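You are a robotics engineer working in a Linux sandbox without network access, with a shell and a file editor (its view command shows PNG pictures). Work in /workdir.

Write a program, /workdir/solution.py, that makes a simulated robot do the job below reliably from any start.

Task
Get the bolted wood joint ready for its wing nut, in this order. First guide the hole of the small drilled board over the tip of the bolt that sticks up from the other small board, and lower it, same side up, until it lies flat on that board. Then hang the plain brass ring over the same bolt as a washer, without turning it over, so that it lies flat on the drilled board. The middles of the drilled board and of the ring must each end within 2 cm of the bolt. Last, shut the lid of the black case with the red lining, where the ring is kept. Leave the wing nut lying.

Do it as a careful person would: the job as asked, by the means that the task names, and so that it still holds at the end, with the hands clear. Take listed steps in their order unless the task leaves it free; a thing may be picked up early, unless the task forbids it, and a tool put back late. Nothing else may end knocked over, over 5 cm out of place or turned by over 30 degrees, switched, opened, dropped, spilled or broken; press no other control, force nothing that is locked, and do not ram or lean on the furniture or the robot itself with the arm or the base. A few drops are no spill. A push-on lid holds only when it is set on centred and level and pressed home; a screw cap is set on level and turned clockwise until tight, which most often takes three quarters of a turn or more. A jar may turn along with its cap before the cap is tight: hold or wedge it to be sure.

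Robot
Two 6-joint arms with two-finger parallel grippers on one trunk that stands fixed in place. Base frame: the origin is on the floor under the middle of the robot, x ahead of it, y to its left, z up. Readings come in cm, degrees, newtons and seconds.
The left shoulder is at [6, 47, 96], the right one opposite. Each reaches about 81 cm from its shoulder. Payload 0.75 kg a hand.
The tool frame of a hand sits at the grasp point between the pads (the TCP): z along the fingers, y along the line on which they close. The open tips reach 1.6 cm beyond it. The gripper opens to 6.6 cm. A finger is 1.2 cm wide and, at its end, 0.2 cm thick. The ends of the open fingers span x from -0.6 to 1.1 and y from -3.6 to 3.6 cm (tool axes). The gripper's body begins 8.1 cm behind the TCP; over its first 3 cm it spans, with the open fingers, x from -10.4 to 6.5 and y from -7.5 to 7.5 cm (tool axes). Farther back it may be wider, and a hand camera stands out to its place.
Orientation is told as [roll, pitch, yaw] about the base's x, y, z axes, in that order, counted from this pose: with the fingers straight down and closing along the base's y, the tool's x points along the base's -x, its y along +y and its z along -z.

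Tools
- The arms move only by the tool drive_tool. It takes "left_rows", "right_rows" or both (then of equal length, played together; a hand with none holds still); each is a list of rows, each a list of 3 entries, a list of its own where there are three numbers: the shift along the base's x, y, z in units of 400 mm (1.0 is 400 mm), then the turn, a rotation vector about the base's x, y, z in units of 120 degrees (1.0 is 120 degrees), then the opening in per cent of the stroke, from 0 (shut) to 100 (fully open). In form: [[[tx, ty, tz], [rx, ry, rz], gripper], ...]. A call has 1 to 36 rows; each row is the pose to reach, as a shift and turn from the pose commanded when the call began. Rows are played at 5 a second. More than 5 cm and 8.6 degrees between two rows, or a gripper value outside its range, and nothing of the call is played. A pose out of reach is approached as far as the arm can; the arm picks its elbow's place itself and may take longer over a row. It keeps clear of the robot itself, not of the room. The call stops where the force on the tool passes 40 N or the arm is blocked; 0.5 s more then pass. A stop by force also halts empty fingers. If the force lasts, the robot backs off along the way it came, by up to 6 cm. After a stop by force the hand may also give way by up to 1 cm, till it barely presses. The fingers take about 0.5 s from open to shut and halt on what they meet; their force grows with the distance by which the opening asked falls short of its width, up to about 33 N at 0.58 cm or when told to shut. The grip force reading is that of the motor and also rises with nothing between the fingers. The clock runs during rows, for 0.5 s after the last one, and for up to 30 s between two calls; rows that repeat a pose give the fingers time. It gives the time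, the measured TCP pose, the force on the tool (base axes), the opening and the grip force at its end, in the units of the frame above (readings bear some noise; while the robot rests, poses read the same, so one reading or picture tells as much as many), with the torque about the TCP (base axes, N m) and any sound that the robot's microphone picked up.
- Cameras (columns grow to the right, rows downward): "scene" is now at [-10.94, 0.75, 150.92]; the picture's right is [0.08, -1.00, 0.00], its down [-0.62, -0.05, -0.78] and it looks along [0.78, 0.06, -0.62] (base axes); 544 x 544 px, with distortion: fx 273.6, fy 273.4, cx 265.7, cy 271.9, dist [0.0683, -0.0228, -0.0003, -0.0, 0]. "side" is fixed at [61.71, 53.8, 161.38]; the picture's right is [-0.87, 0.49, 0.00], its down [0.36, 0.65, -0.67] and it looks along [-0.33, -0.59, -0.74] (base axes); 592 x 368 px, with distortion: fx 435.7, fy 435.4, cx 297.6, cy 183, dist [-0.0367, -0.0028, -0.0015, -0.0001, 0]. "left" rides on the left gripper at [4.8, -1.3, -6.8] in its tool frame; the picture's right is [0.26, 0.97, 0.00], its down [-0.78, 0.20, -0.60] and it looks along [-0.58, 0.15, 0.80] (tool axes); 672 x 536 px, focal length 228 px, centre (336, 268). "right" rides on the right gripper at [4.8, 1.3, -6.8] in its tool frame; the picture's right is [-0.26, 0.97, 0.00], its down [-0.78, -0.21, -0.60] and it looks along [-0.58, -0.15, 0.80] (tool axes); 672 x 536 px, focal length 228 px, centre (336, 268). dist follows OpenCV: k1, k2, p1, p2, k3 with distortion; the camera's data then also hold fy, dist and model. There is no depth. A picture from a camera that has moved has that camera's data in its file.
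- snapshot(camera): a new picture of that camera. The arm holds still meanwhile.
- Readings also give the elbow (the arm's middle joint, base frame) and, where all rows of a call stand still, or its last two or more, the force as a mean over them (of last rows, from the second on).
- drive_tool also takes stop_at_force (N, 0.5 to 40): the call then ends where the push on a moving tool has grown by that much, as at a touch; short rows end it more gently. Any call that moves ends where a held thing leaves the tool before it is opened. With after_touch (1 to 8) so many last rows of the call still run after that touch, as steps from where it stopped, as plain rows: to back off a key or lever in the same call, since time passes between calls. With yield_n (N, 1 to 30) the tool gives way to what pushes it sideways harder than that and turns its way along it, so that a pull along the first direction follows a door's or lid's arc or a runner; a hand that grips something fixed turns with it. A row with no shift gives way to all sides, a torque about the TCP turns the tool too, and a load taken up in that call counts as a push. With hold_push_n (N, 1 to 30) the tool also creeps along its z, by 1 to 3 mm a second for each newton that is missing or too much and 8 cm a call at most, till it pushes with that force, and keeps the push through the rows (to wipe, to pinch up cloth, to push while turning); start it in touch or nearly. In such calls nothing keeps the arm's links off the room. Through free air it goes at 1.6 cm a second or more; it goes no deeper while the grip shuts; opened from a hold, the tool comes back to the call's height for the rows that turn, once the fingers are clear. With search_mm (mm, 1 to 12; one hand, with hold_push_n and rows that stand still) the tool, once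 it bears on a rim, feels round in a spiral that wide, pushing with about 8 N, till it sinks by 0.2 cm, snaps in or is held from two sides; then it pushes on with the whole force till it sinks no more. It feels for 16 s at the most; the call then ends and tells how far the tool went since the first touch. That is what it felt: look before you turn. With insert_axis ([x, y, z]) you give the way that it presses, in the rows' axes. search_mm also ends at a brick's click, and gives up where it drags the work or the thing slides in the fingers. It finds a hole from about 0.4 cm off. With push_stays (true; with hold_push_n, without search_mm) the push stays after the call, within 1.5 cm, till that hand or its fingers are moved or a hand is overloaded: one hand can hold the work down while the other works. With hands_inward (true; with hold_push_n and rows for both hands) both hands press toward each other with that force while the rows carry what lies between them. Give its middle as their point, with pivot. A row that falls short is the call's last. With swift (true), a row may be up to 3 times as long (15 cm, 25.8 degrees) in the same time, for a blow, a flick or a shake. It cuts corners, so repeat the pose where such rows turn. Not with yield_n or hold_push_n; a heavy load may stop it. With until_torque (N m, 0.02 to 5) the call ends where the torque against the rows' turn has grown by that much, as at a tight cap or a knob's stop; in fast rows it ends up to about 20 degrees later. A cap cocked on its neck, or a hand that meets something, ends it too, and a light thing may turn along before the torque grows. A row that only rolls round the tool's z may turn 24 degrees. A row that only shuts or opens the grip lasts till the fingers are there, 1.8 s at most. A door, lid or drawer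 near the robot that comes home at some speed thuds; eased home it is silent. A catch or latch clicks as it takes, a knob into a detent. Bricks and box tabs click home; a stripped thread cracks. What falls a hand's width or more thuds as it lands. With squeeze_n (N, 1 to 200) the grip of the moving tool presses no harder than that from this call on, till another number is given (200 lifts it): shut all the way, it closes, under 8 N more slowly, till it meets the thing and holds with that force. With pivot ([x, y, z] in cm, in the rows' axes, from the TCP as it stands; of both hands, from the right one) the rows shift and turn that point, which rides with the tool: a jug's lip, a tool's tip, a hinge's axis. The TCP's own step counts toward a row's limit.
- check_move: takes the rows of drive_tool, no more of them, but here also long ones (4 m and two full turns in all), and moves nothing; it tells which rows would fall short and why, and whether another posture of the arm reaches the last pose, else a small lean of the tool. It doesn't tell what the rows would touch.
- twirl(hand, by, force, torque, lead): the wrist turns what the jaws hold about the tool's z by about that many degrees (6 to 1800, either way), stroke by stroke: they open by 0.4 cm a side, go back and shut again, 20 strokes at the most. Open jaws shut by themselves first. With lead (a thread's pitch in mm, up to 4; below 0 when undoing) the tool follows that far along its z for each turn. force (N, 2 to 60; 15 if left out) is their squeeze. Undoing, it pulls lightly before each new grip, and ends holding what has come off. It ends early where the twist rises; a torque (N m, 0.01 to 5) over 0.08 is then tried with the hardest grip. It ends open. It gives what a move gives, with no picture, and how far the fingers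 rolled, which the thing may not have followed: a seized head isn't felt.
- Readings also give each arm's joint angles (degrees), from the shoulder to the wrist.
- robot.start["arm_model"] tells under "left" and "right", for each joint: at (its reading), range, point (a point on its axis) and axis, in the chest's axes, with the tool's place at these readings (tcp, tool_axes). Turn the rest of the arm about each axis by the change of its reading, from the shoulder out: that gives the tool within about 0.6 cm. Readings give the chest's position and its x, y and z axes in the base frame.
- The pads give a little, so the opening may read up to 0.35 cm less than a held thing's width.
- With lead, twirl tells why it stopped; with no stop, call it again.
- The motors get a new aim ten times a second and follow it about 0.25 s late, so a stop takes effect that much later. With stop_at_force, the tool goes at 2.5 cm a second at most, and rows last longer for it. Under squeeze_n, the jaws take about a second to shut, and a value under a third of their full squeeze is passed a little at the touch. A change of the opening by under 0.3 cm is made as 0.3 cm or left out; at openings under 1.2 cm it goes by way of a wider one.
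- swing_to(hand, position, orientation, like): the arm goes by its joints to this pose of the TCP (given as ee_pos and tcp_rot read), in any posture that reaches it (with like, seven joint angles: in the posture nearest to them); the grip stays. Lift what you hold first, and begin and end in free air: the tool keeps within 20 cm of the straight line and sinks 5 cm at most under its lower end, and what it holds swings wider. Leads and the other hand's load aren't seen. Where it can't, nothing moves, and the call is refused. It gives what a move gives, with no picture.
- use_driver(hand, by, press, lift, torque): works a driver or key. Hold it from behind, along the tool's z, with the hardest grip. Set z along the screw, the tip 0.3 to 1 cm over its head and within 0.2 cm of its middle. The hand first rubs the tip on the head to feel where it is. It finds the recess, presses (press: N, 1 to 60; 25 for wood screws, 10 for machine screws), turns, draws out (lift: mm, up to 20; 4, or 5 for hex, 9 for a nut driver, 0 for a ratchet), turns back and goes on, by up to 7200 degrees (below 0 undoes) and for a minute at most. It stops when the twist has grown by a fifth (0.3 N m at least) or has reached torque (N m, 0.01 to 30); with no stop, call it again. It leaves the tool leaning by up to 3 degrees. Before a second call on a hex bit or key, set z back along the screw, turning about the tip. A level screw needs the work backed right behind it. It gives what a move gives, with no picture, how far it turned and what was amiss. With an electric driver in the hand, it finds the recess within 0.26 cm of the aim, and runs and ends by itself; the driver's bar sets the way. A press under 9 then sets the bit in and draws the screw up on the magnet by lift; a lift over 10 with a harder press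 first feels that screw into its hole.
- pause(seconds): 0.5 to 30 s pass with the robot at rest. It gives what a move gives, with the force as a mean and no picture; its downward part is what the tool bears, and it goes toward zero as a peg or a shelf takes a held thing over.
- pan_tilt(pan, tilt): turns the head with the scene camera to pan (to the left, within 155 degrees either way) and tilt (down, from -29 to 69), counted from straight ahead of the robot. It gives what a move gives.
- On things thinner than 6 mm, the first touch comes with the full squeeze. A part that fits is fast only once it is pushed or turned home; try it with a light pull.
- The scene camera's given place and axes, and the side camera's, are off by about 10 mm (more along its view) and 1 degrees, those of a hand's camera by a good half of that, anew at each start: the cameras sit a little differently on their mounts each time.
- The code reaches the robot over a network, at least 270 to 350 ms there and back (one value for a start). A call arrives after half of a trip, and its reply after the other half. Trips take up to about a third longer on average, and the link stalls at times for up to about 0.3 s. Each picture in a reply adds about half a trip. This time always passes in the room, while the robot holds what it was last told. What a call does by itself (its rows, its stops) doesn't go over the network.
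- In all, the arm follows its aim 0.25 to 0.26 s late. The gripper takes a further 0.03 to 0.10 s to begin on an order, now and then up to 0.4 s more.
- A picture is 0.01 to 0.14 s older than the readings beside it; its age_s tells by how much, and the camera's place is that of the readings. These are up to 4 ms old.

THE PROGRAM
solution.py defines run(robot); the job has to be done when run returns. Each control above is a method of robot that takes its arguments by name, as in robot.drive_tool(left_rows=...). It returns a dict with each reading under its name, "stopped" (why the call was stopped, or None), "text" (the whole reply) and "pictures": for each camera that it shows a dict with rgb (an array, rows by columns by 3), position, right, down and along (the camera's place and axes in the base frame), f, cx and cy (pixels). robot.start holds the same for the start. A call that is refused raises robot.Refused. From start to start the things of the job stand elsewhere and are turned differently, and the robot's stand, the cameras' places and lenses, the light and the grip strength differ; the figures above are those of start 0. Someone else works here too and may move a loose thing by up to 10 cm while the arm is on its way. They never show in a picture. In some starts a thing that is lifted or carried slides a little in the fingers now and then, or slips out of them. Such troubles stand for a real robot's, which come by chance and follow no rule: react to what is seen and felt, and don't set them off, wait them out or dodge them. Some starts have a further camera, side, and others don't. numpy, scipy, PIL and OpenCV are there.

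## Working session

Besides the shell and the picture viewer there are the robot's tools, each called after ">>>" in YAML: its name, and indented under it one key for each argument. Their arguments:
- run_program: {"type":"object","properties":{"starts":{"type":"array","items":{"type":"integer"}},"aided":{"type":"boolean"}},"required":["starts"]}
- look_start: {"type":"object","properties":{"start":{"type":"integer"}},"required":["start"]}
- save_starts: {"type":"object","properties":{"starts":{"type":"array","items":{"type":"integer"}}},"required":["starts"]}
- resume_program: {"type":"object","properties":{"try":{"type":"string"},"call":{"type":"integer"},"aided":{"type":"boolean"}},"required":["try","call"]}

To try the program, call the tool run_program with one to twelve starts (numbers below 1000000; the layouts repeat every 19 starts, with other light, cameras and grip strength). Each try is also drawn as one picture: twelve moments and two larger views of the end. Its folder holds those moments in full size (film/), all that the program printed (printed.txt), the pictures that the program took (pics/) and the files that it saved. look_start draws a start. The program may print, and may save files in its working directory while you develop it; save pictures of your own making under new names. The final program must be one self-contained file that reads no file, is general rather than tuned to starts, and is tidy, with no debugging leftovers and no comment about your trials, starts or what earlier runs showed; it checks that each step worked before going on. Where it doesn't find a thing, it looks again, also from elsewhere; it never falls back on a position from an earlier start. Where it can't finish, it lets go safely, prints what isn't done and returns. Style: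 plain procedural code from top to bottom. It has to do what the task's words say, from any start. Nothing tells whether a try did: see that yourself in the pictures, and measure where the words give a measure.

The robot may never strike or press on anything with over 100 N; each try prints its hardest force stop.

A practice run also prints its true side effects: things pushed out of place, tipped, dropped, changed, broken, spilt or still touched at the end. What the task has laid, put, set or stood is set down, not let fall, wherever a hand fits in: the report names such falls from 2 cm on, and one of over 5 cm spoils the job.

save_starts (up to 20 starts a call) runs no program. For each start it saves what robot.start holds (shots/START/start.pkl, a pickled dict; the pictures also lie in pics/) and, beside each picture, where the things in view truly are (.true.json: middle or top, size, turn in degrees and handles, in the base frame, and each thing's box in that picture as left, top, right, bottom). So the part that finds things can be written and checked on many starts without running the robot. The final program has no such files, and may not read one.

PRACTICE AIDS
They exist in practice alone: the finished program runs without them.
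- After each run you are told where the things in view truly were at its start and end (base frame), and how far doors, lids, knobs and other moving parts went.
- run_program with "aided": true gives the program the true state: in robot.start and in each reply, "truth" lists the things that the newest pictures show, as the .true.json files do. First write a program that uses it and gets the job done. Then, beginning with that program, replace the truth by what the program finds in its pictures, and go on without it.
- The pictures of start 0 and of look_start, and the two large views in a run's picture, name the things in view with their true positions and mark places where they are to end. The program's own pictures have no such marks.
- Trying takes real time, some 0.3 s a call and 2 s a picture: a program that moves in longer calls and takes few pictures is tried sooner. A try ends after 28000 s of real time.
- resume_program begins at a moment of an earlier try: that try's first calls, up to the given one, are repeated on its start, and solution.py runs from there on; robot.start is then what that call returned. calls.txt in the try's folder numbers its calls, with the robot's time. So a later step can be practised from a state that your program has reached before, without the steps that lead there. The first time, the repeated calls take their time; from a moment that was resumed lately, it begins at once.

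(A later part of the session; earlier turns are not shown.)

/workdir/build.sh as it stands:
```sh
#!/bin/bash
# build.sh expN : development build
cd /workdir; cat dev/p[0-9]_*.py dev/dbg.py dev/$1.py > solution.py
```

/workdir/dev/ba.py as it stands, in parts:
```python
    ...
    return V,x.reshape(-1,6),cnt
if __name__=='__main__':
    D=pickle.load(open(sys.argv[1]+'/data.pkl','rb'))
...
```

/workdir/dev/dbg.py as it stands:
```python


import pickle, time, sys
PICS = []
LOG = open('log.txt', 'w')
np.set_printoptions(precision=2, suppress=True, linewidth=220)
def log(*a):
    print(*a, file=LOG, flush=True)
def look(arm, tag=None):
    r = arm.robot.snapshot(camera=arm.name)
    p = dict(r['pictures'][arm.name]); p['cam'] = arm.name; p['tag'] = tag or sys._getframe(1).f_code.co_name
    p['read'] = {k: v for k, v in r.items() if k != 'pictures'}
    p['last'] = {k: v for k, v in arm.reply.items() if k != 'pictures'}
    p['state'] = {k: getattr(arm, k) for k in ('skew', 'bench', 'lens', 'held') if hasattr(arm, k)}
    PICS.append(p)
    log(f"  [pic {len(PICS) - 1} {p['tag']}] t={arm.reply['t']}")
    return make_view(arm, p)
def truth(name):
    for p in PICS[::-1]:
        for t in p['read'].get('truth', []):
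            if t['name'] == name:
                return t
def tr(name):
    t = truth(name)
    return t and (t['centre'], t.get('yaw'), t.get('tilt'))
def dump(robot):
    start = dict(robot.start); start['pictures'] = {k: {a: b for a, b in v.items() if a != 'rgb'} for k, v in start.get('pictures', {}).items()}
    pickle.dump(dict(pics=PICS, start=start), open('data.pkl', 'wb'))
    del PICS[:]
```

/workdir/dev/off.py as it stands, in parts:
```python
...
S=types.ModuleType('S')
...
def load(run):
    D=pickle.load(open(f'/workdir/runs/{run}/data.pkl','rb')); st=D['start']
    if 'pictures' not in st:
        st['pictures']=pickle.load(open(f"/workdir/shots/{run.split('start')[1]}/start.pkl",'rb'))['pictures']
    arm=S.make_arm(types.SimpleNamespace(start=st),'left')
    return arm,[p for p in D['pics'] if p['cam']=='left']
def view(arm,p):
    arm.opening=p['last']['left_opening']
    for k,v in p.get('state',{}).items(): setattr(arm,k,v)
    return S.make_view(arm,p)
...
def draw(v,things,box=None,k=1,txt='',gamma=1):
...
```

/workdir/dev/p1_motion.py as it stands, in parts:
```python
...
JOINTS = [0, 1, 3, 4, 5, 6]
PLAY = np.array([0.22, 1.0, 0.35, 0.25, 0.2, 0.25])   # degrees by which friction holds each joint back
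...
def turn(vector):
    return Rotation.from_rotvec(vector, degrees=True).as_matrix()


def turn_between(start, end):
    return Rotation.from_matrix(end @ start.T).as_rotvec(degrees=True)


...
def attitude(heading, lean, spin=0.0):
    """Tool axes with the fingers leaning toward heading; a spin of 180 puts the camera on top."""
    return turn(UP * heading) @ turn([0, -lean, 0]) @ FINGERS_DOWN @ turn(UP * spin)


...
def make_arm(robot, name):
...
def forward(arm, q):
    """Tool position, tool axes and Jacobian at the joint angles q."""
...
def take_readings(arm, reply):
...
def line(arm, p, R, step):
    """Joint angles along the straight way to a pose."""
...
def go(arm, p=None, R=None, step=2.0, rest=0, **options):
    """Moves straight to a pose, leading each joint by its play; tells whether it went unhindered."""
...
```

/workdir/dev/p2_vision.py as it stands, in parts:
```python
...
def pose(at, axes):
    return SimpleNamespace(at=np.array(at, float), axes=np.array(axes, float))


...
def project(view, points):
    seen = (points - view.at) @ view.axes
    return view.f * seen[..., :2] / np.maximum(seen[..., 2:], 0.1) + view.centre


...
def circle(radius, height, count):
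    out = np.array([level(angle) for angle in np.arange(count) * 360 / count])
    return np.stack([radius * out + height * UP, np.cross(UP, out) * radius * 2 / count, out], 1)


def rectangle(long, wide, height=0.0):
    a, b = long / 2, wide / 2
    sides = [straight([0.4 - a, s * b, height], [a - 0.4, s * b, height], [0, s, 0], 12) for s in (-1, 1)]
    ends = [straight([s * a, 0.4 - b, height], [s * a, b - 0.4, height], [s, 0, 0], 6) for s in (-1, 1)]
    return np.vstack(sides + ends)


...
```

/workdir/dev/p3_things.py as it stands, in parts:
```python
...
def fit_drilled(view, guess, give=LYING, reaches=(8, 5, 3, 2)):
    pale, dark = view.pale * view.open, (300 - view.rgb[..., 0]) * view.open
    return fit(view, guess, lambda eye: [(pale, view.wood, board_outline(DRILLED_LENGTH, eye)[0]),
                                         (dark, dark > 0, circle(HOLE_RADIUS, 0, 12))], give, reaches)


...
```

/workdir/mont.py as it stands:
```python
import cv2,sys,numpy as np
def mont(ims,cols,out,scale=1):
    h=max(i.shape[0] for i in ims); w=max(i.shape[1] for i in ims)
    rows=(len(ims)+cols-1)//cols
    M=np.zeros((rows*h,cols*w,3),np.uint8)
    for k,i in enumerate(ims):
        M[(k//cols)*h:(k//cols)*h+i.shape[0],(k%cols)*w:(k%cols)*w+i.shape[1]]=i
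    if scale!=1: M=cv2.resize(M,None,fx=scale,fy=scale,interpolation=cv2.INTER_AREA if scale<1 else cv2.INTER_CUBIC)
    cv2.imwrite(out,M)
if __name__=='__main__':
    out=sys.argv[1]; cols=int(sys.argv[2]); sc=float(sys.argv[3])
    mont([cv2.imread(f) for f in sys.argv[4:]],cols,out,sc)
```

>>> run_program:
  starts: [0,3,7]
  aided: true

```text
start 0: the program ran to its end; ended at 82 s after 63 calls; force stops 0; side effects: lap board tipped; picture: runs/007_start0/film.png
truly, at the start (base frame, cm): drilled board middle [39.1, 24.4, 80.9], turned -90.0 degrees; board with bolt middle [44.4, 6.4, 83.1], turned 22.0 degrees; brass ring middle [37.9, -10.3, 85.4], turned -90.0 degrees; red-lined case lid middle [52.7, -15.4, 92.2], turned to 104.0 degrees (shut 0.0, open 104.0); cleaner spray trigger middle [41.7, -30.1, 102.6], turned to -0.0 degrees (shut 0.0, open 22.0); buffing pad middle [37.9, -10.3, 82.9], turned -90.0 degrees; weed control spray trigger middle [50.9, -29.5, 102.6], turned to -0.0 degrees (shut 0.0, open 22.0); cleaner spray bottle middle [39.3, -32.8, 93.5], turned -132.0 degrees; red-lined case middle [42.0, -14.8, 82.5], turned -93.0 degrees; coiled black cable middle [43.8, -18.4, 81.6]; weed control spray bottle middle [48.5, -32.2, 93.5], turned -132.0 degrees; glue bottle cap middle [30.8, -48.3, 91.1], turned -150.0 degrees; wing nut middle [57.0, 13.0, 81.0], turned -90.0 degrees; small screwdriver middle [52.7, 31.2, 82.0], turned -2.0 degrees; glue bottle middle [30.8, -48.3, 86.2], turned -150.0 degrees; smoked plastic case lid middle [69.9, -12.2, 104.3], turned to -0.0 degrees (shut 0.0, open 100.0)
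truly, at the end (base frame, cm): drilled board middle [45.3, 3.6, 84.3], turned 111.0 degrees; board with bolt middle [44.4, 6.6, 83.1], turned 21.0 degrees; brass ring middle [37.9, -10.3, 85.4], turned -90.0 degrees; red-lined case lid middle [52.7, -15.4, 92.2], turned to 104.0 degrees (shut 0.0, open 104.0); wing nut middle [57.0, 13.0, 81.0], turned -90.0 degrees; buffing pad middle [37.9, -10.3, 82.9], turned -90.0 degrees; red-lined case middle [42.0, -14.8, 82.5], turned -93.0 degrees; cleaner spray trigger middle [41.7, -30.1, 102.6], turned to -0.0 degrees (shut 0.0, open 22.0); coiled black cable middle [43.8, -18.4, 81.6]; small screwdriver middle [52.7, 31.2, 82.0], turned -2.0 degrees; bent chrome tube middle [57.7, 30.3, 81.1], turned -106.0 degrees; pliers handle middle [48.7, 33.6, 80.4], turned to 0.0 degrees (shut 0.0, open 30.0); pliers middle [48.5, 35.5, 80.4], turned -12.0 degrees; weed control spray trigger middle [50.9, -29.5, 102.6], turned to -0.0 degrees (shut 0.0, open 22.0); glue bottle cap middle [30.8, -48.3, 91.1], turned -150.0 degrees; cleaner spray bottle middle [39.3, -32.8, 93.5], turned -132.0 degrees
truly, parts that move: red-lined case lid turns from 0 (shut) to 104 (open) degrees: 104 at the start, 104 to 104 on the way, 104 at the end; cleaner spray trigger turns from 0 (shut) to 22 (open) degrees: -0 at the start, -0 to -0 on the way, -0 at the end; weed control spray trigger turns from 0 (shut) to 22 (open) degrees: -0 at the start, -0 to -0 on the way, -0 at the end; smoked plastic case lid turns from 0 (shut) to 100 (open) degrees: -0 at the start, -0 to -0 on the way, -0 at the end; pliers handle turns from 0 (shut) to 30 (open) degrees: 0 at the start, 0 to 0 on the way, 0 at the end; parts organiser lid turns from 0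 (shut) to 92 (open) degrees: -0 at the start, -0 to -0 on the way, -0 at the end

start 3: the program ran to its end; ended at 74 s after 63 calls; force stops 0; side effects: none; picture: runs/007_start3/film.png
truly, at the start (base frame, cm): drilled board middle [37.3, 19.0, 80.9], turned -90.0 degrees; board with bolt middle [39.6, 4.6, 83.1], turned -95.0 degrees; brass ring middle [37.9, -15.3, 85.4], turned -90.0 degrees; red-lined case lid middle [52.7, -20.4, 92.2], turned to 104.0 degrees (shut 0.0, open 104.0); cleaner spray trigger middle [41.7, -35.1, 102.6], turned to -0.0 degrees (shut 0.0, open 22.0); weed control spray trigger middle [50.9, -34.5, 102.6], turned to -0.0 degrees (shut 0.0, open 22.0); cleaner spray bottle middle [39.3, -37.8, 93.5], turned -132.0 degrees; buffing pad middle [37.9, -15.3, 82.9], turned -90.0 degrees; weed control spray bottle middle [48.5, -37.2, 93.5], turned -132.0 degrees; red-lined case middle [42.0, -19.8, 82.5], turned -93.0 degrees; coiled black cable middle [43.8, -23.4, 81.6]; glue bottle cap middle [30.8, -53.3, 91.1], turned -150.0 degrees; wing nut middle [57.0, 8.0, 81.0], turned -90.0 degrees; small screwdriver middle [52.7, 26.2, 82.0], turned -2.0 degrees; smoked plastic case lid middle [69.9, -17.2, 104.3], turned to -0.0 degrees (shut 0.0, open 100.0); pliers handle middle [48.7, 28.6, 80.4], turned to 0.0 degrees (shut 0.0, open 30.0)
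truly, at the end (base frame, cm): drilled board middle [39.7, 4.8, 82.8], turned -100.0 degrees; board with bolt middle [39.6, 4.8, 83.1], turned -95.0 degrees; brass ring middle [37.9, -15.3, 85.4], turned -90.0 degrees; red-lined case lid middle [52.7, -20.4, 92.2], turned to 104.0 degrees (shut 0.0, open 104.0); wing nut middle [57.0, 8.0, 81.0], turned -90.0 degrees; buffing pad middle [37.9, -15.3, 82.9], turned -90.0 degrees; cleaner spray trigger middle [41.7, -35.1, 102.6], turned to -0.0 degrees (shut 0.0, open 22.0); small screwdriver middle [52.7, 26.2, 82.0], turned -2.0 degrees; red-lined case middle [42.0, -19.8, 82.5], turned -93.0 degrees; pliers handle middle [48.7, 28.6, 80.4], turned to 0.0 degrees (shut 0.0, open 30.0); bent chrome tube middle [57.7, 25.3, 81.1], turned -106.0 degrees; pliers middle [48.5, 30.5, 80.4], turned -12.0 degrees; coiled black cable middle [43.8, -23.4, 81.6]; weed control spray trigger middle [50.9, -34.5, 102.6], turned to -0.0 degrees (shut 0.0, open 22.0); cleaner spray bottle middle [39.3, -37.8, 93.5], turned -132.0 degrees; glue bottle cap middle [30.8, -53.3, 91.1], turned -150.0 degrees
truly, parts that move: red-lined case lid turns from 0 (shut) to 104 (open) degrees: 104 at the start, 104 to 104 on the way, 104 at the end; cleaner spray trigger turns from 0 (shut) to 22 (open) degrees: -0 at the start, -0 to -0 on the way, -0 at the end; weed control spray trigger turns from 0 (shut) to 22 (open) degrees: -0 at the start, -0 to -0 on the way, -0 at the end; smoked plastic case lid turns from 0 (shut) to 100 (open) degrees: -0 at the start, -0 to -0 on the way, -0 at the end; pliers handle turns from 0 (shut) to 30 (open) degrees: 0 at the start, 0 to 0 on the way, 0 at the end

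start 7: the program ran to its end; ended at 83 s after 63 calls; force stops 0; side effects: none; picture: runs/007_start7/film.png
truly, at the start (base frame, cm): drilled board middle [39.6, 23.1, 80.9], turned -90.0 degrees; board with bolt middle [44.6, 13.0, 83.1], turned -173.0 degrees; brass ring middle [37.9, -10.3, 85.4], turned -90.0 degrees; red-lined case lid middle [52.7, -15.4, 92.2], turned to 104.0 degrees (shut 0.0, open 104.0); cleaner spray trigger middle [41.7, -30.1, 102.6], turned to -0.0 degrees (shut 0.0, open 22.0); weed control spray trigger middle [50.9, -29.5, 102.6], turned to -0.0 degrees (shut 0.0, open 22.0); cleaner spray bottle middle [39.3, -32.8, 93.5], turned -132.0 degrees; buffing pad middle [37.9, -10.3, 82.9], turned -90.0 degrees; weed control spray bottle middle [48.5, -32.2, 93.5], turned -132.0 degrees; red-lined case middle [42.0, -14.8, 82.5], turned -93.0 degrees; coiled black cable middle [43.8, -18.4, 81.6]; glue bottle cap middle [30.8, -48.3, 91.1], turned -150.0 degrees; glue bottle middle [30.8, -48.3, 86.2], turned -150.0 degrees; smoked plastic case lid middle [69.9, -12.1, 104.3], turned to -0.0 degrees (shut 0.0, open 100.0); smoked plastic case middle [70.0, -12.1, 101.0], turned -90.0 degrees; wing nut middle [57.0, 13.0, 81.0], turned -90.0 degrees
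truly, at the end (base frame, cm): drilled board middle [44.6, 13.0, 82.8], turned -101.0 degrees; board with bolt middle [44.6, 13.1, 83.1], turned -173.0 degrees; brass ring middle [37.9, -10.3, 85.4], turned -90.0 degrees; red-lined case lid middle [52.7, -15.4, 92.2], turned to 104.0 degrees (shut 0.0, open 104.0); wing nut middle [57.0, 13.0, 81.0], turned -90.0 degrees; small screwdriver middle [52.7, 31.2, 82.0], turned -2.0 degrees; pliers handle middle [48.7, 33.6, 80.4], turned to 0.0 degrees (shut 0.0, open 30.0); bent chrome tube middle [57.6, 30.3, 81.1], turned -106.0 degrees; 30 mm bolt middle [63.3, 3.1, 80.9], turned -115.0 degrees; cleaner spray trigger middle [41.7, -30.1, 102.6], turned to -0.0 degrees (shut 0.0, open 22.0); pliers middle [48.5, 35.5, 80.4], turned -12.0 degrees; buffing pad middle [37.9, -10.3, 82.9], turned -90.0 degrees; red-lined case middle [42.0, -14.8, 82.5], turned -93.0 degrees; glue bottle cap middle [30.8, -48.3, 91.1], turned -150.0 degrees; weed control spray trigger middle [50.9, -29.5, 102.6], turned to -0.0 degrees (shut 0.0, open 22.0); cleaner spray bottle middle [39.3, -32.8, 93.5], turned -132.0 degrees
truly, parts that move: red-lined case lid turns from 0 (shut) to 104 (open) degrees: 104 at the start, 104 to 104 on the way, 104 at the end; cleaner spray trigger turns from 0 (shut) to 22 (open) degrees: -0 at the start, -0 to -0 on the way, -0 at the end; weed control spray trigger turns from 0 (shut) to 22 (open) degrees: -0 at the start, -0 to -0 on the way, -0 at the end; smoked plastic case lid turns from 0 (shut) to 100 (open) degrees: -0 at the start, -0 to -0 on the way, -0 at the end; pliers handle turns from 0 (shut) to 30 (open) degrees: 0 at the start, 0 to 0 on the way, 0 at the end
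```

```bash
cd /workdir && for s in 0 3 7; do echo == $s; grep -v '\[pic' runs/007_start$s/log.txt | sed -n '9,$p' | paste - - | sed -e 's/None//' -e 's/\[[01]\.[0-9 ]* [01]\.[0-9 ]*\]//' | cut -c1-190 | tail -14; done | tr -s ' '; cat > dev/t5.py <<'E'
from off import *
ims=[]
for run in sys.argv[1:]:
    arm,P=load(run); v0=view(arm,P[8]); b=S.fit_drilled(v0,S.pose(v0.hand.at+[.8,0,.1],S.turn([0,0,1.])),[1,1,1,3,3,3],(20,10,5,3,2))
    c=S.project(v0,b.at)
    for i in [8]+list(range(10,25)):
        ims.append(draw(view(arm,P[i]),[],(c[0]-25,c[1]-25,50,50),5,f'{i} {P[i]["tag"]}',.7))
mont(ims,8,'/workdir/v/a.png')
E
cd dev; python t5.py 007_start0 007_start3 007_start7
```

```text
== 0
 off [-0.14 -0.11 0.37]	hover [-0.01 0.01 0. ] [-0.85 -1.93] F [-12.6, 15.3, -0.4] ([44.7, 6.7, 87.4], -101.0, 1) ([44.4, 6.4, 83.1], 22.0, 0)
 off [0.34 0.3 0.23]	hover [-0.01 0.01 0.01] [-1.29 -2.25] F [14.2, -16.4, -3.4] ([44.3, 6.5, 87.3], -101.0, 1) ([44.4, 6.4, 83.1], 22.0, 0)
 off [-0.07 0.07 0.15]	hover [-0.01 0.01 0.01] [-1.22 -1.81] F [-10.7, 15.8, -0.8] ([44.2, 6.1, 87.7], -100.0, 1) ([44.4, 6.4, 83.1], 22.0, 0)
 off [-0.12 -0.25 0.56]	hover [-0.01 0.01 0.01] [-1.6 -2.27] F [5.4, -9.3, 1.9] ([44.6, 6.5, 87.7], -101.0, 1) ([44.4, 6.4, 83.1], 22.0, 0)
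 off [0.28 0.07 0.49]	hover [-0.01 0.01 0.01] [-1.66 -2.23] F [6.7, -10.4, 0.2] ([44.1, 6.2, 87.5], -101.0, 1) ([44.4, 6.4, 83.1], 22.0, 0)
 off [-0.21 -0.15 0.33]	hover [-0.01 0. 0.01] [-1.49 -2.23] F [-8.6, 10.2, -0.3] ([44.5, 6.5, 87.4], -101.0, 1) ([44.4, 6.4, 83.1], 22.0, 0)
 off [0.14 0.13 0.27]	in [-0.01 0. 0.01] [-1.63 -2.09] F [0.6, -2.6, 5.9] ([44.5, 6.5, 87.2], -101.0, 1) ([44.4, 6.4, 83.1], 22.0, 0)
 off [0.19 0.14 0.02]	in [-0.01 0.01 0.01] [-1.68 -1.85] F [-5.7, 4.2, 10.2] ([44.5, 6.5, 87.2], -101.0, 1) ([44.4, 6.4, 83.1], 22.0, 0)
 off [0.26 0.1 0.01]	in [-0.01 0.01 0.01] [-1.9 -2. ] F [-12.2, 14.5, 10.2] ([44.7, 6.3, 87.2], -101.0, 2) ([44.4, 6.4, 83.1], 22.0, 0)
 off [ 0.39 -0.05 0.02]	in [-0.01 0.01 0.01] [-2.39 -1.07] F [-10.6, 11.4, 18.3] ([44.9, 6.1, 87.2], -101.0, 2) ([44.4, 6.4, 83.1], 22.0, 0)
 off [ 0.61 -0.24 -0.02]	in [0.02 0. 0.02] [-0.5 -2.06] F [-17.4, 19.7, 20.9] ([45.0, 6.0, 87.2], -101.0, 1) ([44.4, 6.4, 83.1], 22.0, 0)
 off [ 0.72 -0.32 -0.01]	in [ 0.05 -0.05 0.06] [ 2.03 -2.79] F [-14.8, 17.1, 26.8] ([45.2, 5.9, 87.1], -100.0, 5) ([44.5, 6.3, 83.1], 22.0, 0)
 off [ 1.02 -0.47 -0.17]	in [ 0.22 -0.08 -0.04] [ 2.94 -8.85] F [-15.9, 18.7, 25.4] ([45.4, 5.8, 87.0], -101.0, 12) ([44.5, 6.3, 83.1], 22.0, 0)
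 off [ 1.37 -0.69 -0.42]	([45.3, 3.6, 84.3], 111.0, 98) ([44.4, 6.6, 83.1], 21.0, 0)
== 3
 off [-0.08 -0.08 0.33]	hover [-0.01 -0.1 0.01] [-0.43 -0.24] F [-9.6, 15.2, -1.2] ([40.0, 4.7, 87.5], -100.0, 0) ([39.6, 4.6, 83.1], -95.0, 0)
 off [0.35 0.12 0.41]	hover [-0.04 0.08 0. ] [-1.48 -0.22] F [10.7, -18.6, -4.0] ([39.7, 4.8, 87.3], -100.0, 1) ([39.6, 4.6, 83.1], -95.0, 0)
 off [0.07 0.35 0.22]	hover [ 0.01 -0.05 0.01] [-0.49 0.12] F [-7.8, 16.6, -0.9] ([39.6, 4.2, 87.5], -100.0, 1) ([39.6, 4.6, 83.1], -95.0, 0)
 off [-0.06 -0.38 0.49]	hover [ 0.02 -0.04 0.01] [-0.49 -0.21] F [9.8, -17.5, -2.3] ([39.9, 4.6, 87.4], -100.0, 1) ([39.6, 4.6, 83.1], -95.0, 0)
 off [0.24 0.02 0.31]	hover [-0.01 -0.12 0. ] [-0.44 -0.41] F [10.4, -17.4, -3.3] ([39.5, 4.6, 87.2], -100.0, 0) ([39.6, 4.6, 83.1], -95.0, 0)
 off [-0.18 -0.02 0.11]	hover [-0. -0.07 0. ] [-0.56 -0.43] F [-0.1, -0.4, -7.5] ([39.6, 4.6, 87.4], -100.0, 1) ([39.6, 4.6, 83.1], -95.0, 0)
 off [0. 0.06 0.25]	in [-0.04 0.02 0. ] [-1.3 0.34] F [2.6, -5.2, 3.9] ([39.6, 4.7, 87.1], -100.0, 1) ([39.6, 4.6, 83.1], -95.0, 0)
 off [-0.04 0.17 0.04]	in [-0.01 -0.09 0. ] [-0.58 0.29] F [-4.2, 5.4, 3.1] ([39.6, 4.6, 86.8], -100.0, 1) ([39.6, 4.6, 83.1], -95.0, 0)
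 off [-0.01 0.02 -0.26]	in [-0.01 0.01 0. ] [-0.98 0.16] F [-2.5, 4.9, 3.5] ([39.6, 4.6, 86.5], -100.0, 1) ([39.6, 4.6, 83.1], -95.0, 0)
 off [-0.03 0.03 -0.62]	in [-0.06 0.14 -0.02] [-1.11 0.93] F [0.4, -3.6, 5.6] ([39.7, 4.7, 85.4], -100.0, 0) ([39.6, 4.6, 83.1], -95.0, 0)
 off [-0.03 0.3 -1.71]	in [0.06 0.46 0. ] [-0.49 0.15] F [1.1, -4.3, 5.2] ([39.6, 4.8, 84.3], -100.0, 0) ([39.6, 4.7, 83.1], -95.0, 0)
 off [ 0.06 0.7 -2.76]	in [-0.03 0.04 0. ] [-1.01 -0.36] F [1.3, -3.0, 5.0] ([39.7, 4.9, 83.2], -100.0, 0) ([39.6, 4.8, 83.1], -95.0, 0)
 off [ 0.01 0.31 -3.9 ]	in [-0.05 0.03 0. ] [-1.22 -0.21] F [-0.2, -2.3, 7.6] ([39.7, 4.8, 82.9], -100.0, 1) ([39.6, 4.8, 83.1], -95.0, 0)
 off [-0.03 0.25 -4.21]	([39.7, 4.8, 82.8], -100.0, 0) ([39.6, 4.8, 83.1], -95.0, 0)
== 7
 off [0.04 0.09 0.29]	hover [-0.01 -0.03 0. ] [ 0.06 -0.4 ] F [-10.3, 10.7, -0.5] ([44.7, 13.0, 87.5], -101.0, 1) ([44.6, 13.0, 83.1], -173.0, 0)
 off [ 0.14 -0.02 0.36]	hover [-0. 0.01 0.01] [-0.74 -0.54] F [10.6, -11.6, -4.9] ([44.6, 13.1, 87.5], -101.0, 0) ([44.6, 13.0, 83.1], -173.0, 0)
 off [0.05 0.19 0.34]	hover [-0. -0.01 0.01] [-0.61 -0.71] F [-9.5, 12.3, -0.7] ([44.5, 12.7, 87.7], -101.0, 0) ([44.6, 13.0, 83.1], -173.0, 0)
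 off [-0.1 -0.3 0.52]	hover [-0.01 -0.02 0. ] [-0.2 -0.3] F [7.2, -9.8, -1.0] ([44.7, 13.0, 87.5], -100.0, 0) ([44.6, 13.0, 83.1], -173.0, 0)
 off [0.16 0.06 0.37]	hover [-0.01 -0.01 0.01] [-0.58 -0.54] F [10.7, -12.1, -3.5] ([44.6, 12.9, 87.5], -101.0, 0) ([44.6, 13.0, 83.1], -173.0, 0)
 off [ 0.01 -0.05 0.39]	hover [-0.01 -0.01 0.01] [-0.73 -0.63] F [9.2, -10.8, -1.7] ([44.6, 12.9, 87.5], -101.0, 0) ([44.6, 13.0, 83.1], -173.0, 0)
 off [-0.02 -0.02 0.33]	in [-0.01 -0.02 0.01] [-0.76 -0.69] F [-7.5, 6.8, 4.4] ([44.6, 13.1, 87.2], -101.0, 0) ([44.6, 13.0, 83.1], -173.0, 0)
 off [0.05 0.11 0. ]	in [-0. -0.01 0.01] [-0.82 -0.5 ] F [-7.5, 6.8, 10.1] ([44.6, 13.1, 87.2], -101.0, 0) ([44.6, 13.0, 83.1], -173.0, 0)
 off [ 0.11 0.14 -0.02]	in [-0. -0.01 0.01] [ 0.03 -0.9 ] F [0.8, -3.2, 5.0] ([44.5, 13.1, 86.0], -101.0, 1) ([44.6, 13.0, 83.1], -173.0, 0)
 off [-0.03 0.12 -1.17]	in [ 0.02 -0.01 0.01] [-0.39 -0.89] F [3.4, -2.7, 5.7] ([44.5, 13.0, 85.0], -101.0, 0) ([44.6, 13.0, 83.1], -173.0, 0)
 off [-0.07 0.02 -2.15]	in [ 0.01 -0. 0.01] [-0.34 -0.94] F [-0.2, -1.7, 4.8] ([44.5, 13.2, 84.0], -101.0, 0) ([44.5, 13.1, 83.1], -173.0, 0)
 off [-0.03 0.26 -3.19]	in [-0. 0.01 0. ] [-0.3 -0.26] F [1.0, -3.7, 5.3] ([44.6, 13.1, 83.0], -101.0, 0) ([44.5, 13.1, 83.1], -173.0, 0)
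 off [-0. 0.15 -4.2 ]	in [0. 0. 0.01] [-0.48 -0.59] F [-6.9, 9.2, 6.9] ([44.6, 13.0, 82.8], -101.0, 0) ([44.5, 13.1, 83.1], -173.0, 0)
 off [ 0.04 0.07 -4.32]	([44.6, 13.0, 82.8], -101.0, 0) ([44.6, 13.1, 83.1], -173.0, 0)
```

View /workdir/v/a.png

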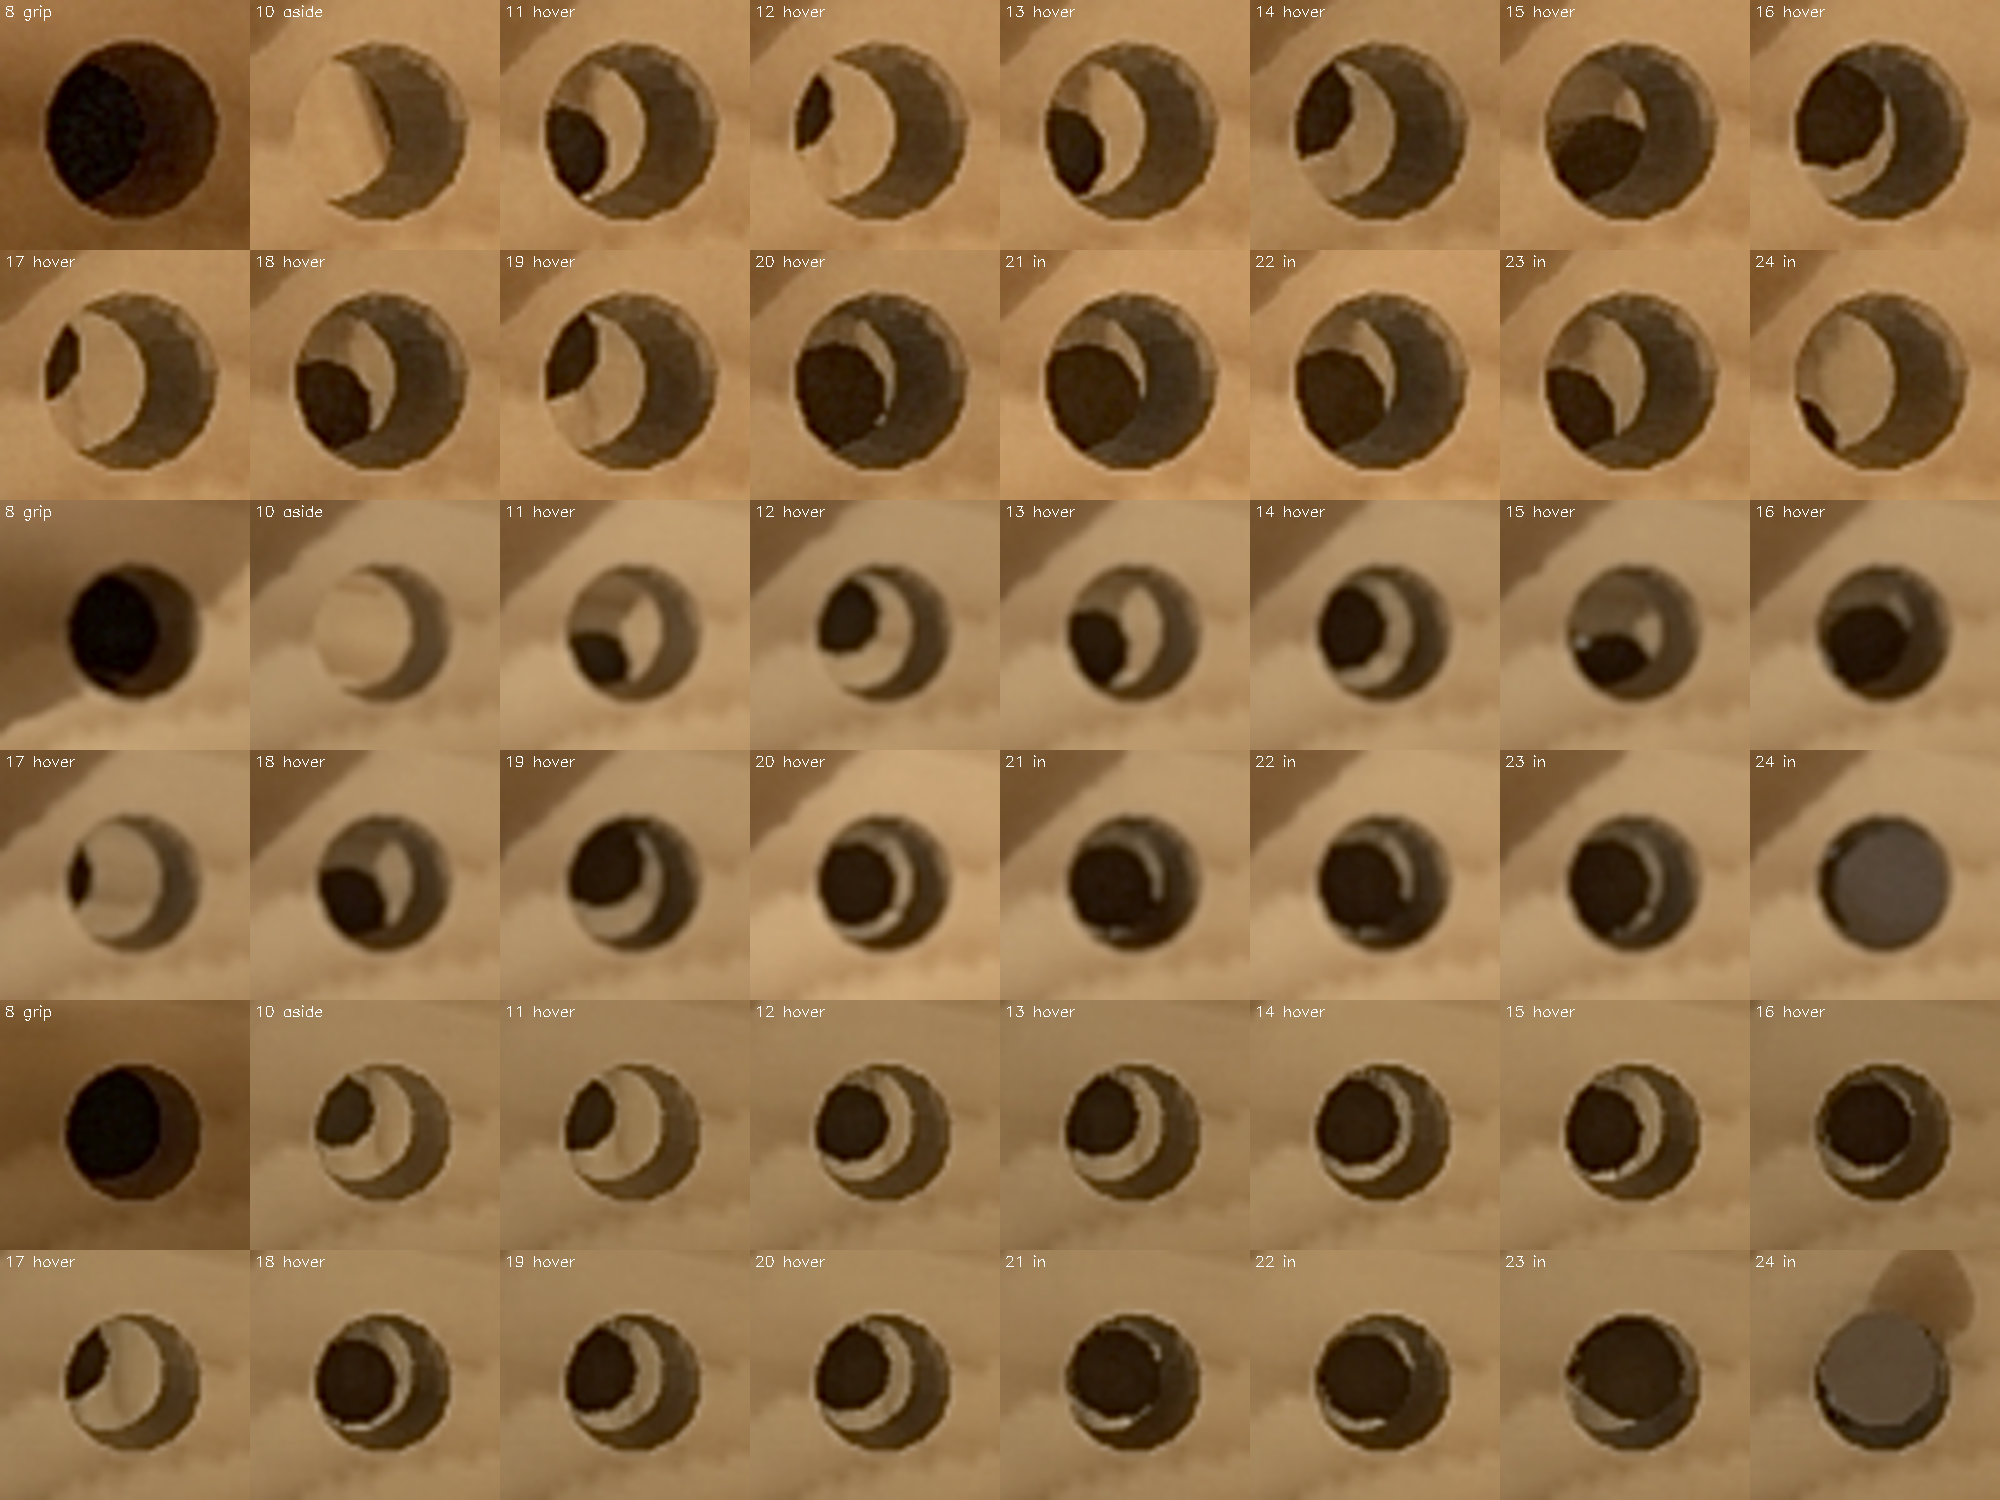

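```bash
cd /workdir && cat > dev/exp6.py <<'E'


def run(robot):
    L,Rt=make_arm(robot,'left'),make_arm(robot,'right')
    rng=np.random.default_rng(1); out=[]
    go(Rt,[22,-30,116],attitude(0,0))
    go(L,[34,14,110],attitude(0,10,90))
    go(L,[36,12,105],attitude(0,30,180))
    for p,R in (([44,8,92],attitude(-10,30,180)),([38,-10,93],attitude(-48,38,180))):
        go(L,p,R); go(L,p,R,rest=1)
        cp,cR,_=forward(L,L.q+L.slack); qc=L.q+L.slack; q0=L.q.copy(); seq=[]
        for k in range(70):
            want=np.array(p)+rng.normal(0,.25,3)
            dq=line(L,want,R,9)[-1]-L.q
            L.slack=np.clip(L.slack+12*dq,-PLAY,PLAY)*rng.uniform(.6,1.1,6) if k else L.slack
            new=L.q+dq+L.slack
            # exact bookkeeping of the commanded pose
            p1,R1,_=forward(L,new); n=rng.integers(1,4)
            rows=[[((p1-cp)*s/40).tolist(),(turn_between(cR,R1)*s/120).tolist(),100.] for s in list(np.arange(1,n+1)/n)+[1]*2]
            take_readings(L,robot.drive_tool(left_rows=rows)); cp,cR=p1,R1
            J=forward(L,L.q)[2]; W=np.r_[np.array(L.reply['left_wrist_force'])*.01,np.radians(L.reply['left_moment'])]
            seq.append(np.r_[new,L.q,np.degrees(J.T@W),n,L.reply['t'],np.array(L.reply['left_joint angles'])[JOINTS]])
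        out.append(np.array(seq))
    pickle.dump(out,open('fr.pkl','wb'))
E
./build.sh exp6
```

```text
(no output)
```

>>> run_program:
  starts: [0,7]
  aided: true

```text
start 0: the program ran to its end; ended at 261 s after 147 calls; force stops 0; side effects: none; picture: runs/008_start0/film.png
truly, at the start (base frame, cm): drilled board middle [39.1, 24.4, 80.9], turned -90.0 degrees; board with bolt middle [44.4, 6.4, 83.1], turned 22.0 degrees; brass ring middle [37.9, -10.3, 85.4], turned -90.0 degrees; red-lined case lid middle [52.7, -15.4, 92.2], turned to 104.0 degrees (shut 0.0, open 104.0); cleaner spray trigger middle [41.7, -30.1, 102.6], turned to -0.0 degrees (shut 0.0, open 22.0); buffing pad middle [37.9, -10.3, 82.9], turned -90.0 degrees; weed control spray trigger middle [50.9, -29.5, 102.6], turned to -0.0 degrees (shut 0.0, open 22.0); cleaner spray bottle middle [39.3, -32.8, 93.5], turned -132.0 degrees; red-lined case middle [42.0, -14.8, 82.5], turned -93.0 degrees; coiled black cable middle [43.8, -18.4, 81.6]; weed control spray bottle middle [48.5, -32.2, 93.5], turned -132.0 degrees; glue bottle cap middle [30.8, -48.3, 91.1], turned -150.0 degrees; wing nut middle [57.0, 13.0, 81.0], turned -90.0 degrees; small screwdriver middle [52.7, 31.2, 82.0], turned -2.0 degrees; glue bottle middle [30.8, -48.3, 86.2], turned -150.0 degrees; smoked plastic case lid middle [69.9, -12.2, 104.3], turned to -0.0 degrees (shut 0.0, open 100.0)
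truly, at the end (base frame, cm): drilled board middle [39.1, 24.4, 80.9], turned -90.0 degrees; board with bolt middle [44.4, 6.4, 83.1], turned 22.0 degrees; brass ring middle [37.9, -10.3, 85.4], turned -90.0 degrees; red-lined case lid middle [52.7, -15.4, 92.2], turned to 104.0 degrees (shut 0.0, open 104.0); buffing pad middle [37.9, -10.3, 82.9], turned -90.0 degrees; red-lined case middle [42.0, -14.8, 82.5], turned -93.0 degrees; coiled black cable middle [43.8, -18.4, 81.6]; cleaner spray trigger middle [41.7, -30.1, 102.6], turned to -0.0 degrees (shut 0.0, open 22.0); cleaner spray bottle middle [39.3, -32.8, 93.5], turned -132.0 degrees; weed control spray bottle middle [48.5, -32.2, 93.5], turned -132.0 degrees; weed control spray trigger middle [50.9, -29.5, 102.6], turned to -0.0 degrees (shut 0.0, open 22.0); 40 mm bolt middle [63.1, -6.7, 80.9], turned -115.0 degrees; 30 mm bolt middle [63.3, 3.1, 80.9], turned -115.0 degrees; glue bottle cap middle [30.8, -48.3, 91.1], turned -150.0 degrees; wing nut middle [57.0, 13.0, 81.0], turned -90.0 degrees; parts organiser lid middle [70.3, -11.8, 87.8], turned to -0.0 degrees (shut 0.0, open 92.0)
truly, parts that move: red-lined case lid turns from 0 (shut) to 104 (open) degrees: 104 at the start, 104 to 104 on the way, 104 at the end; cleaner spray trigger turns from 0 (shut) to 22 (open) degrees: -0 at the start, -0 to -0 on the way, -0 at the end; weed control spray trigger turns from 0 (shut) to 22 (open) degrees: -0 at the start, -0 to -0 on the way, -0 at the end; smoked plastic case lid turns from 0 (shut) to 100 (open) degrees: -0 at the start, -0 to -0 on the way, -0 at the end; pliers handle turns from 0 (shut) to 30 (open) degrees: 0 at the start, 0 to 0 on the way, 0 at the end; parts organiser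 lid turns from 0 (shut) to 92 (open) degrees: -0 at the start, -0 to -0 on the way, -0 at the end

start 7: the program ran to its end; ended at 263 s after 147 calls; force stops 0; side effects: none; picture: runs/008_start7/film.png
truly, at the start (base frame, cm): drilled board middle [39.6, 23.1, 80.9], turned -90.0 degrees; board with bolt middle [44.6, 13.0, 83.1], turned -173.0 degrees; brass ring middle [37.9, -10.3, 85.4], turned -90.0 degrees; red-lined case lid middle [52.7, -15.4, 92.2], turned to 104.0 degrees (shut 0.0, open 104.0); cleaner spray trigger middle [41.7, -30.1, 102.6], turned to -0.0 degrees (shut 0.0, open 22.0); weed control spray trigger middle [50.9, -29.5, 102.6], turned to -0.0 degrees (shut 0.0, open 22.0); cleaner spray bottle middle [39.3, -32.8, 93.5], turned -132.0 degrees; buffing pad middle [37.9, -10.3, 82.9], turned -90.0 degrees; weed control spray bottle middle [48.5, -32.2, 93.5], turned -132.0 degrees; red-lined case middle [42.0, -14.8, 82.5], turned -93.0 degrees; coiled black cable middle [43.8, -18.4, 81.6]; glue bottle cap middle [30.8, -48.3, 91.1], turned -150.0 degrees; glue bottle middle [30.8, -48.3, 86.2], turned -150.0 degrees; smoked plastic case lid middle [69.9, -12.1, 104.3], turned to -0.0 degrees (shut 0.0, open 100.0); smoked plastic case middle [70.0, -12.1, 101.0], turned -90.0 degrees; wing nut middle [57.0, 13.0, 81.0], turned -90.0 degrees
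truly, at the end (base frame, cm): drilled board middle [39.6, 23.1, 80.9], turned -90.0 degrees; board with bolt middle [44.6, 13.0, 83.1], turned -173.0 degrees; brass ring middle [37.9, -10.3, 85.4], turned -90.0 degrees; red-lined case lid middle [52.7, -15.4, 92.2], turned to 104.0 degrees (shut 0.0, open 104.0); buffing pad middle [37.9, -10.3, 82.9], turned -90.0 degrees; red-lined case middle [42.0, -14.8, 82.5], turned -93.0 degrees; coiled black cable middle [43.8, -18.4, 81.6]; cleaner spray trigger middle [41.7, -30.1, 102.6], turned to -0.0 degrees (shut 0.0, open 22.0); cleaner spray bottle middle [39.3, -32.8, 93.5], turned -132.0 degrees; weed control spray bottle middle [48.5, -32.2, 93.5], turned -132.0 degrees; weed control spray trigger middle [50.9, -29.5, 102.6], turned to -0.0 degrees (shut 0.0, open 22.0); wing nut middle [57.0, 13.0, 81.0], turned -90.0 degrees; glue bottle cap middle [30.8, -48.3, 91.1], turned -150.0 degrees; parts organiser lid middle [70.3, -11.8, 87.8], turned to -0.0 degrees (shut 0.0, open 92.0); smoked plastic case middle [70.0, -12.1, 101.0], turned -90.0 degrees; parts organiser middle [70.3, -11.8, 83.4], turned -90.0 degrees
truly, parts that move: red-lined case lid turns from 0 (shut) to 104 (open) degrees: 104 at the start, 104 to 104 on the way, 104 at the end; cleaner spray trigger turns from 0 (shut) to 22 (open) degrees: -0 at the start, -0 to -0 on the way, -0 at the end; weed control spray trigger turns from 0 (shut) to 22 (open) degrees: -0 at the start, -0 to -0 on the way, -0 at the end; smoked plastic case lid turns from 0 (shut) to 100 (open) degrees: -0 at the start, -0 to -0 on the way, -0 at the end; pliers handle turns from 0 (shut) to 30 (open) degrees: 0 at the start, 0 to 0 on the way, 0 at the end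; parts organiser lid turns from 0 (shut) to 92 (open) degrees: -0 at the start, -0 to -0 on the way, -0 at the end
```

```bash
cd /workdir/dev && cat > t6.py <<'E'
from off import *
def plot(xy,w=300,h=240,title=''):
    im=np.full((h,w,3),255,np.uint8); A=np.vstack([np.c_[x,y] for x,y,c in xy]); lo,hi=A.min(0),A.max(0)
    for x,y,c in xy:
        for p in (np.c_[x,y]-lo)/(hi-lo+1e-9)*[w-20,h-40]: cv2.circle(im,(int(p[0])+10,h-10-int(p[1])),2,c,-1)
    cv2.putText(im,f'{title} x{lo[0]:.2f}..{hi[0]:.2f} y{lo[1]:.2f}..{hi[1]:.2f}',(2,14),0,.42,(0,0,0),1); cv2.rectangle(im,(0,0),(w-1,h-1),(150,)*3)
    return im
if __name__=='__main__':
  ims=[]
  D=[pickle.load(open(f'/workdir/runs/008_start{s}/fr.pkl','rb')) for s in (0,7)]
  for k in (0,1):
    for kind in range(2):
      for j in range(6):
        xy=[]
        for d,c in zip(D,((255,0,0),(0,0,255))):
            a=d[k]; e=a[:,j]-a[:,6+j]
            xy.append((e,a[:,12+j],c) if kind==0 else (a[1:,j]-a[:-1,6+j],np.diff(a[:,6+j]),c))
        ims.append(plot(xy,title=f'j{j} '+('tau~e' if kind==0 else 'dq~e0')))
  mont(ims,6,'/workdir/v/a.png')
E
python t6.py
```

```text
(no output)
```

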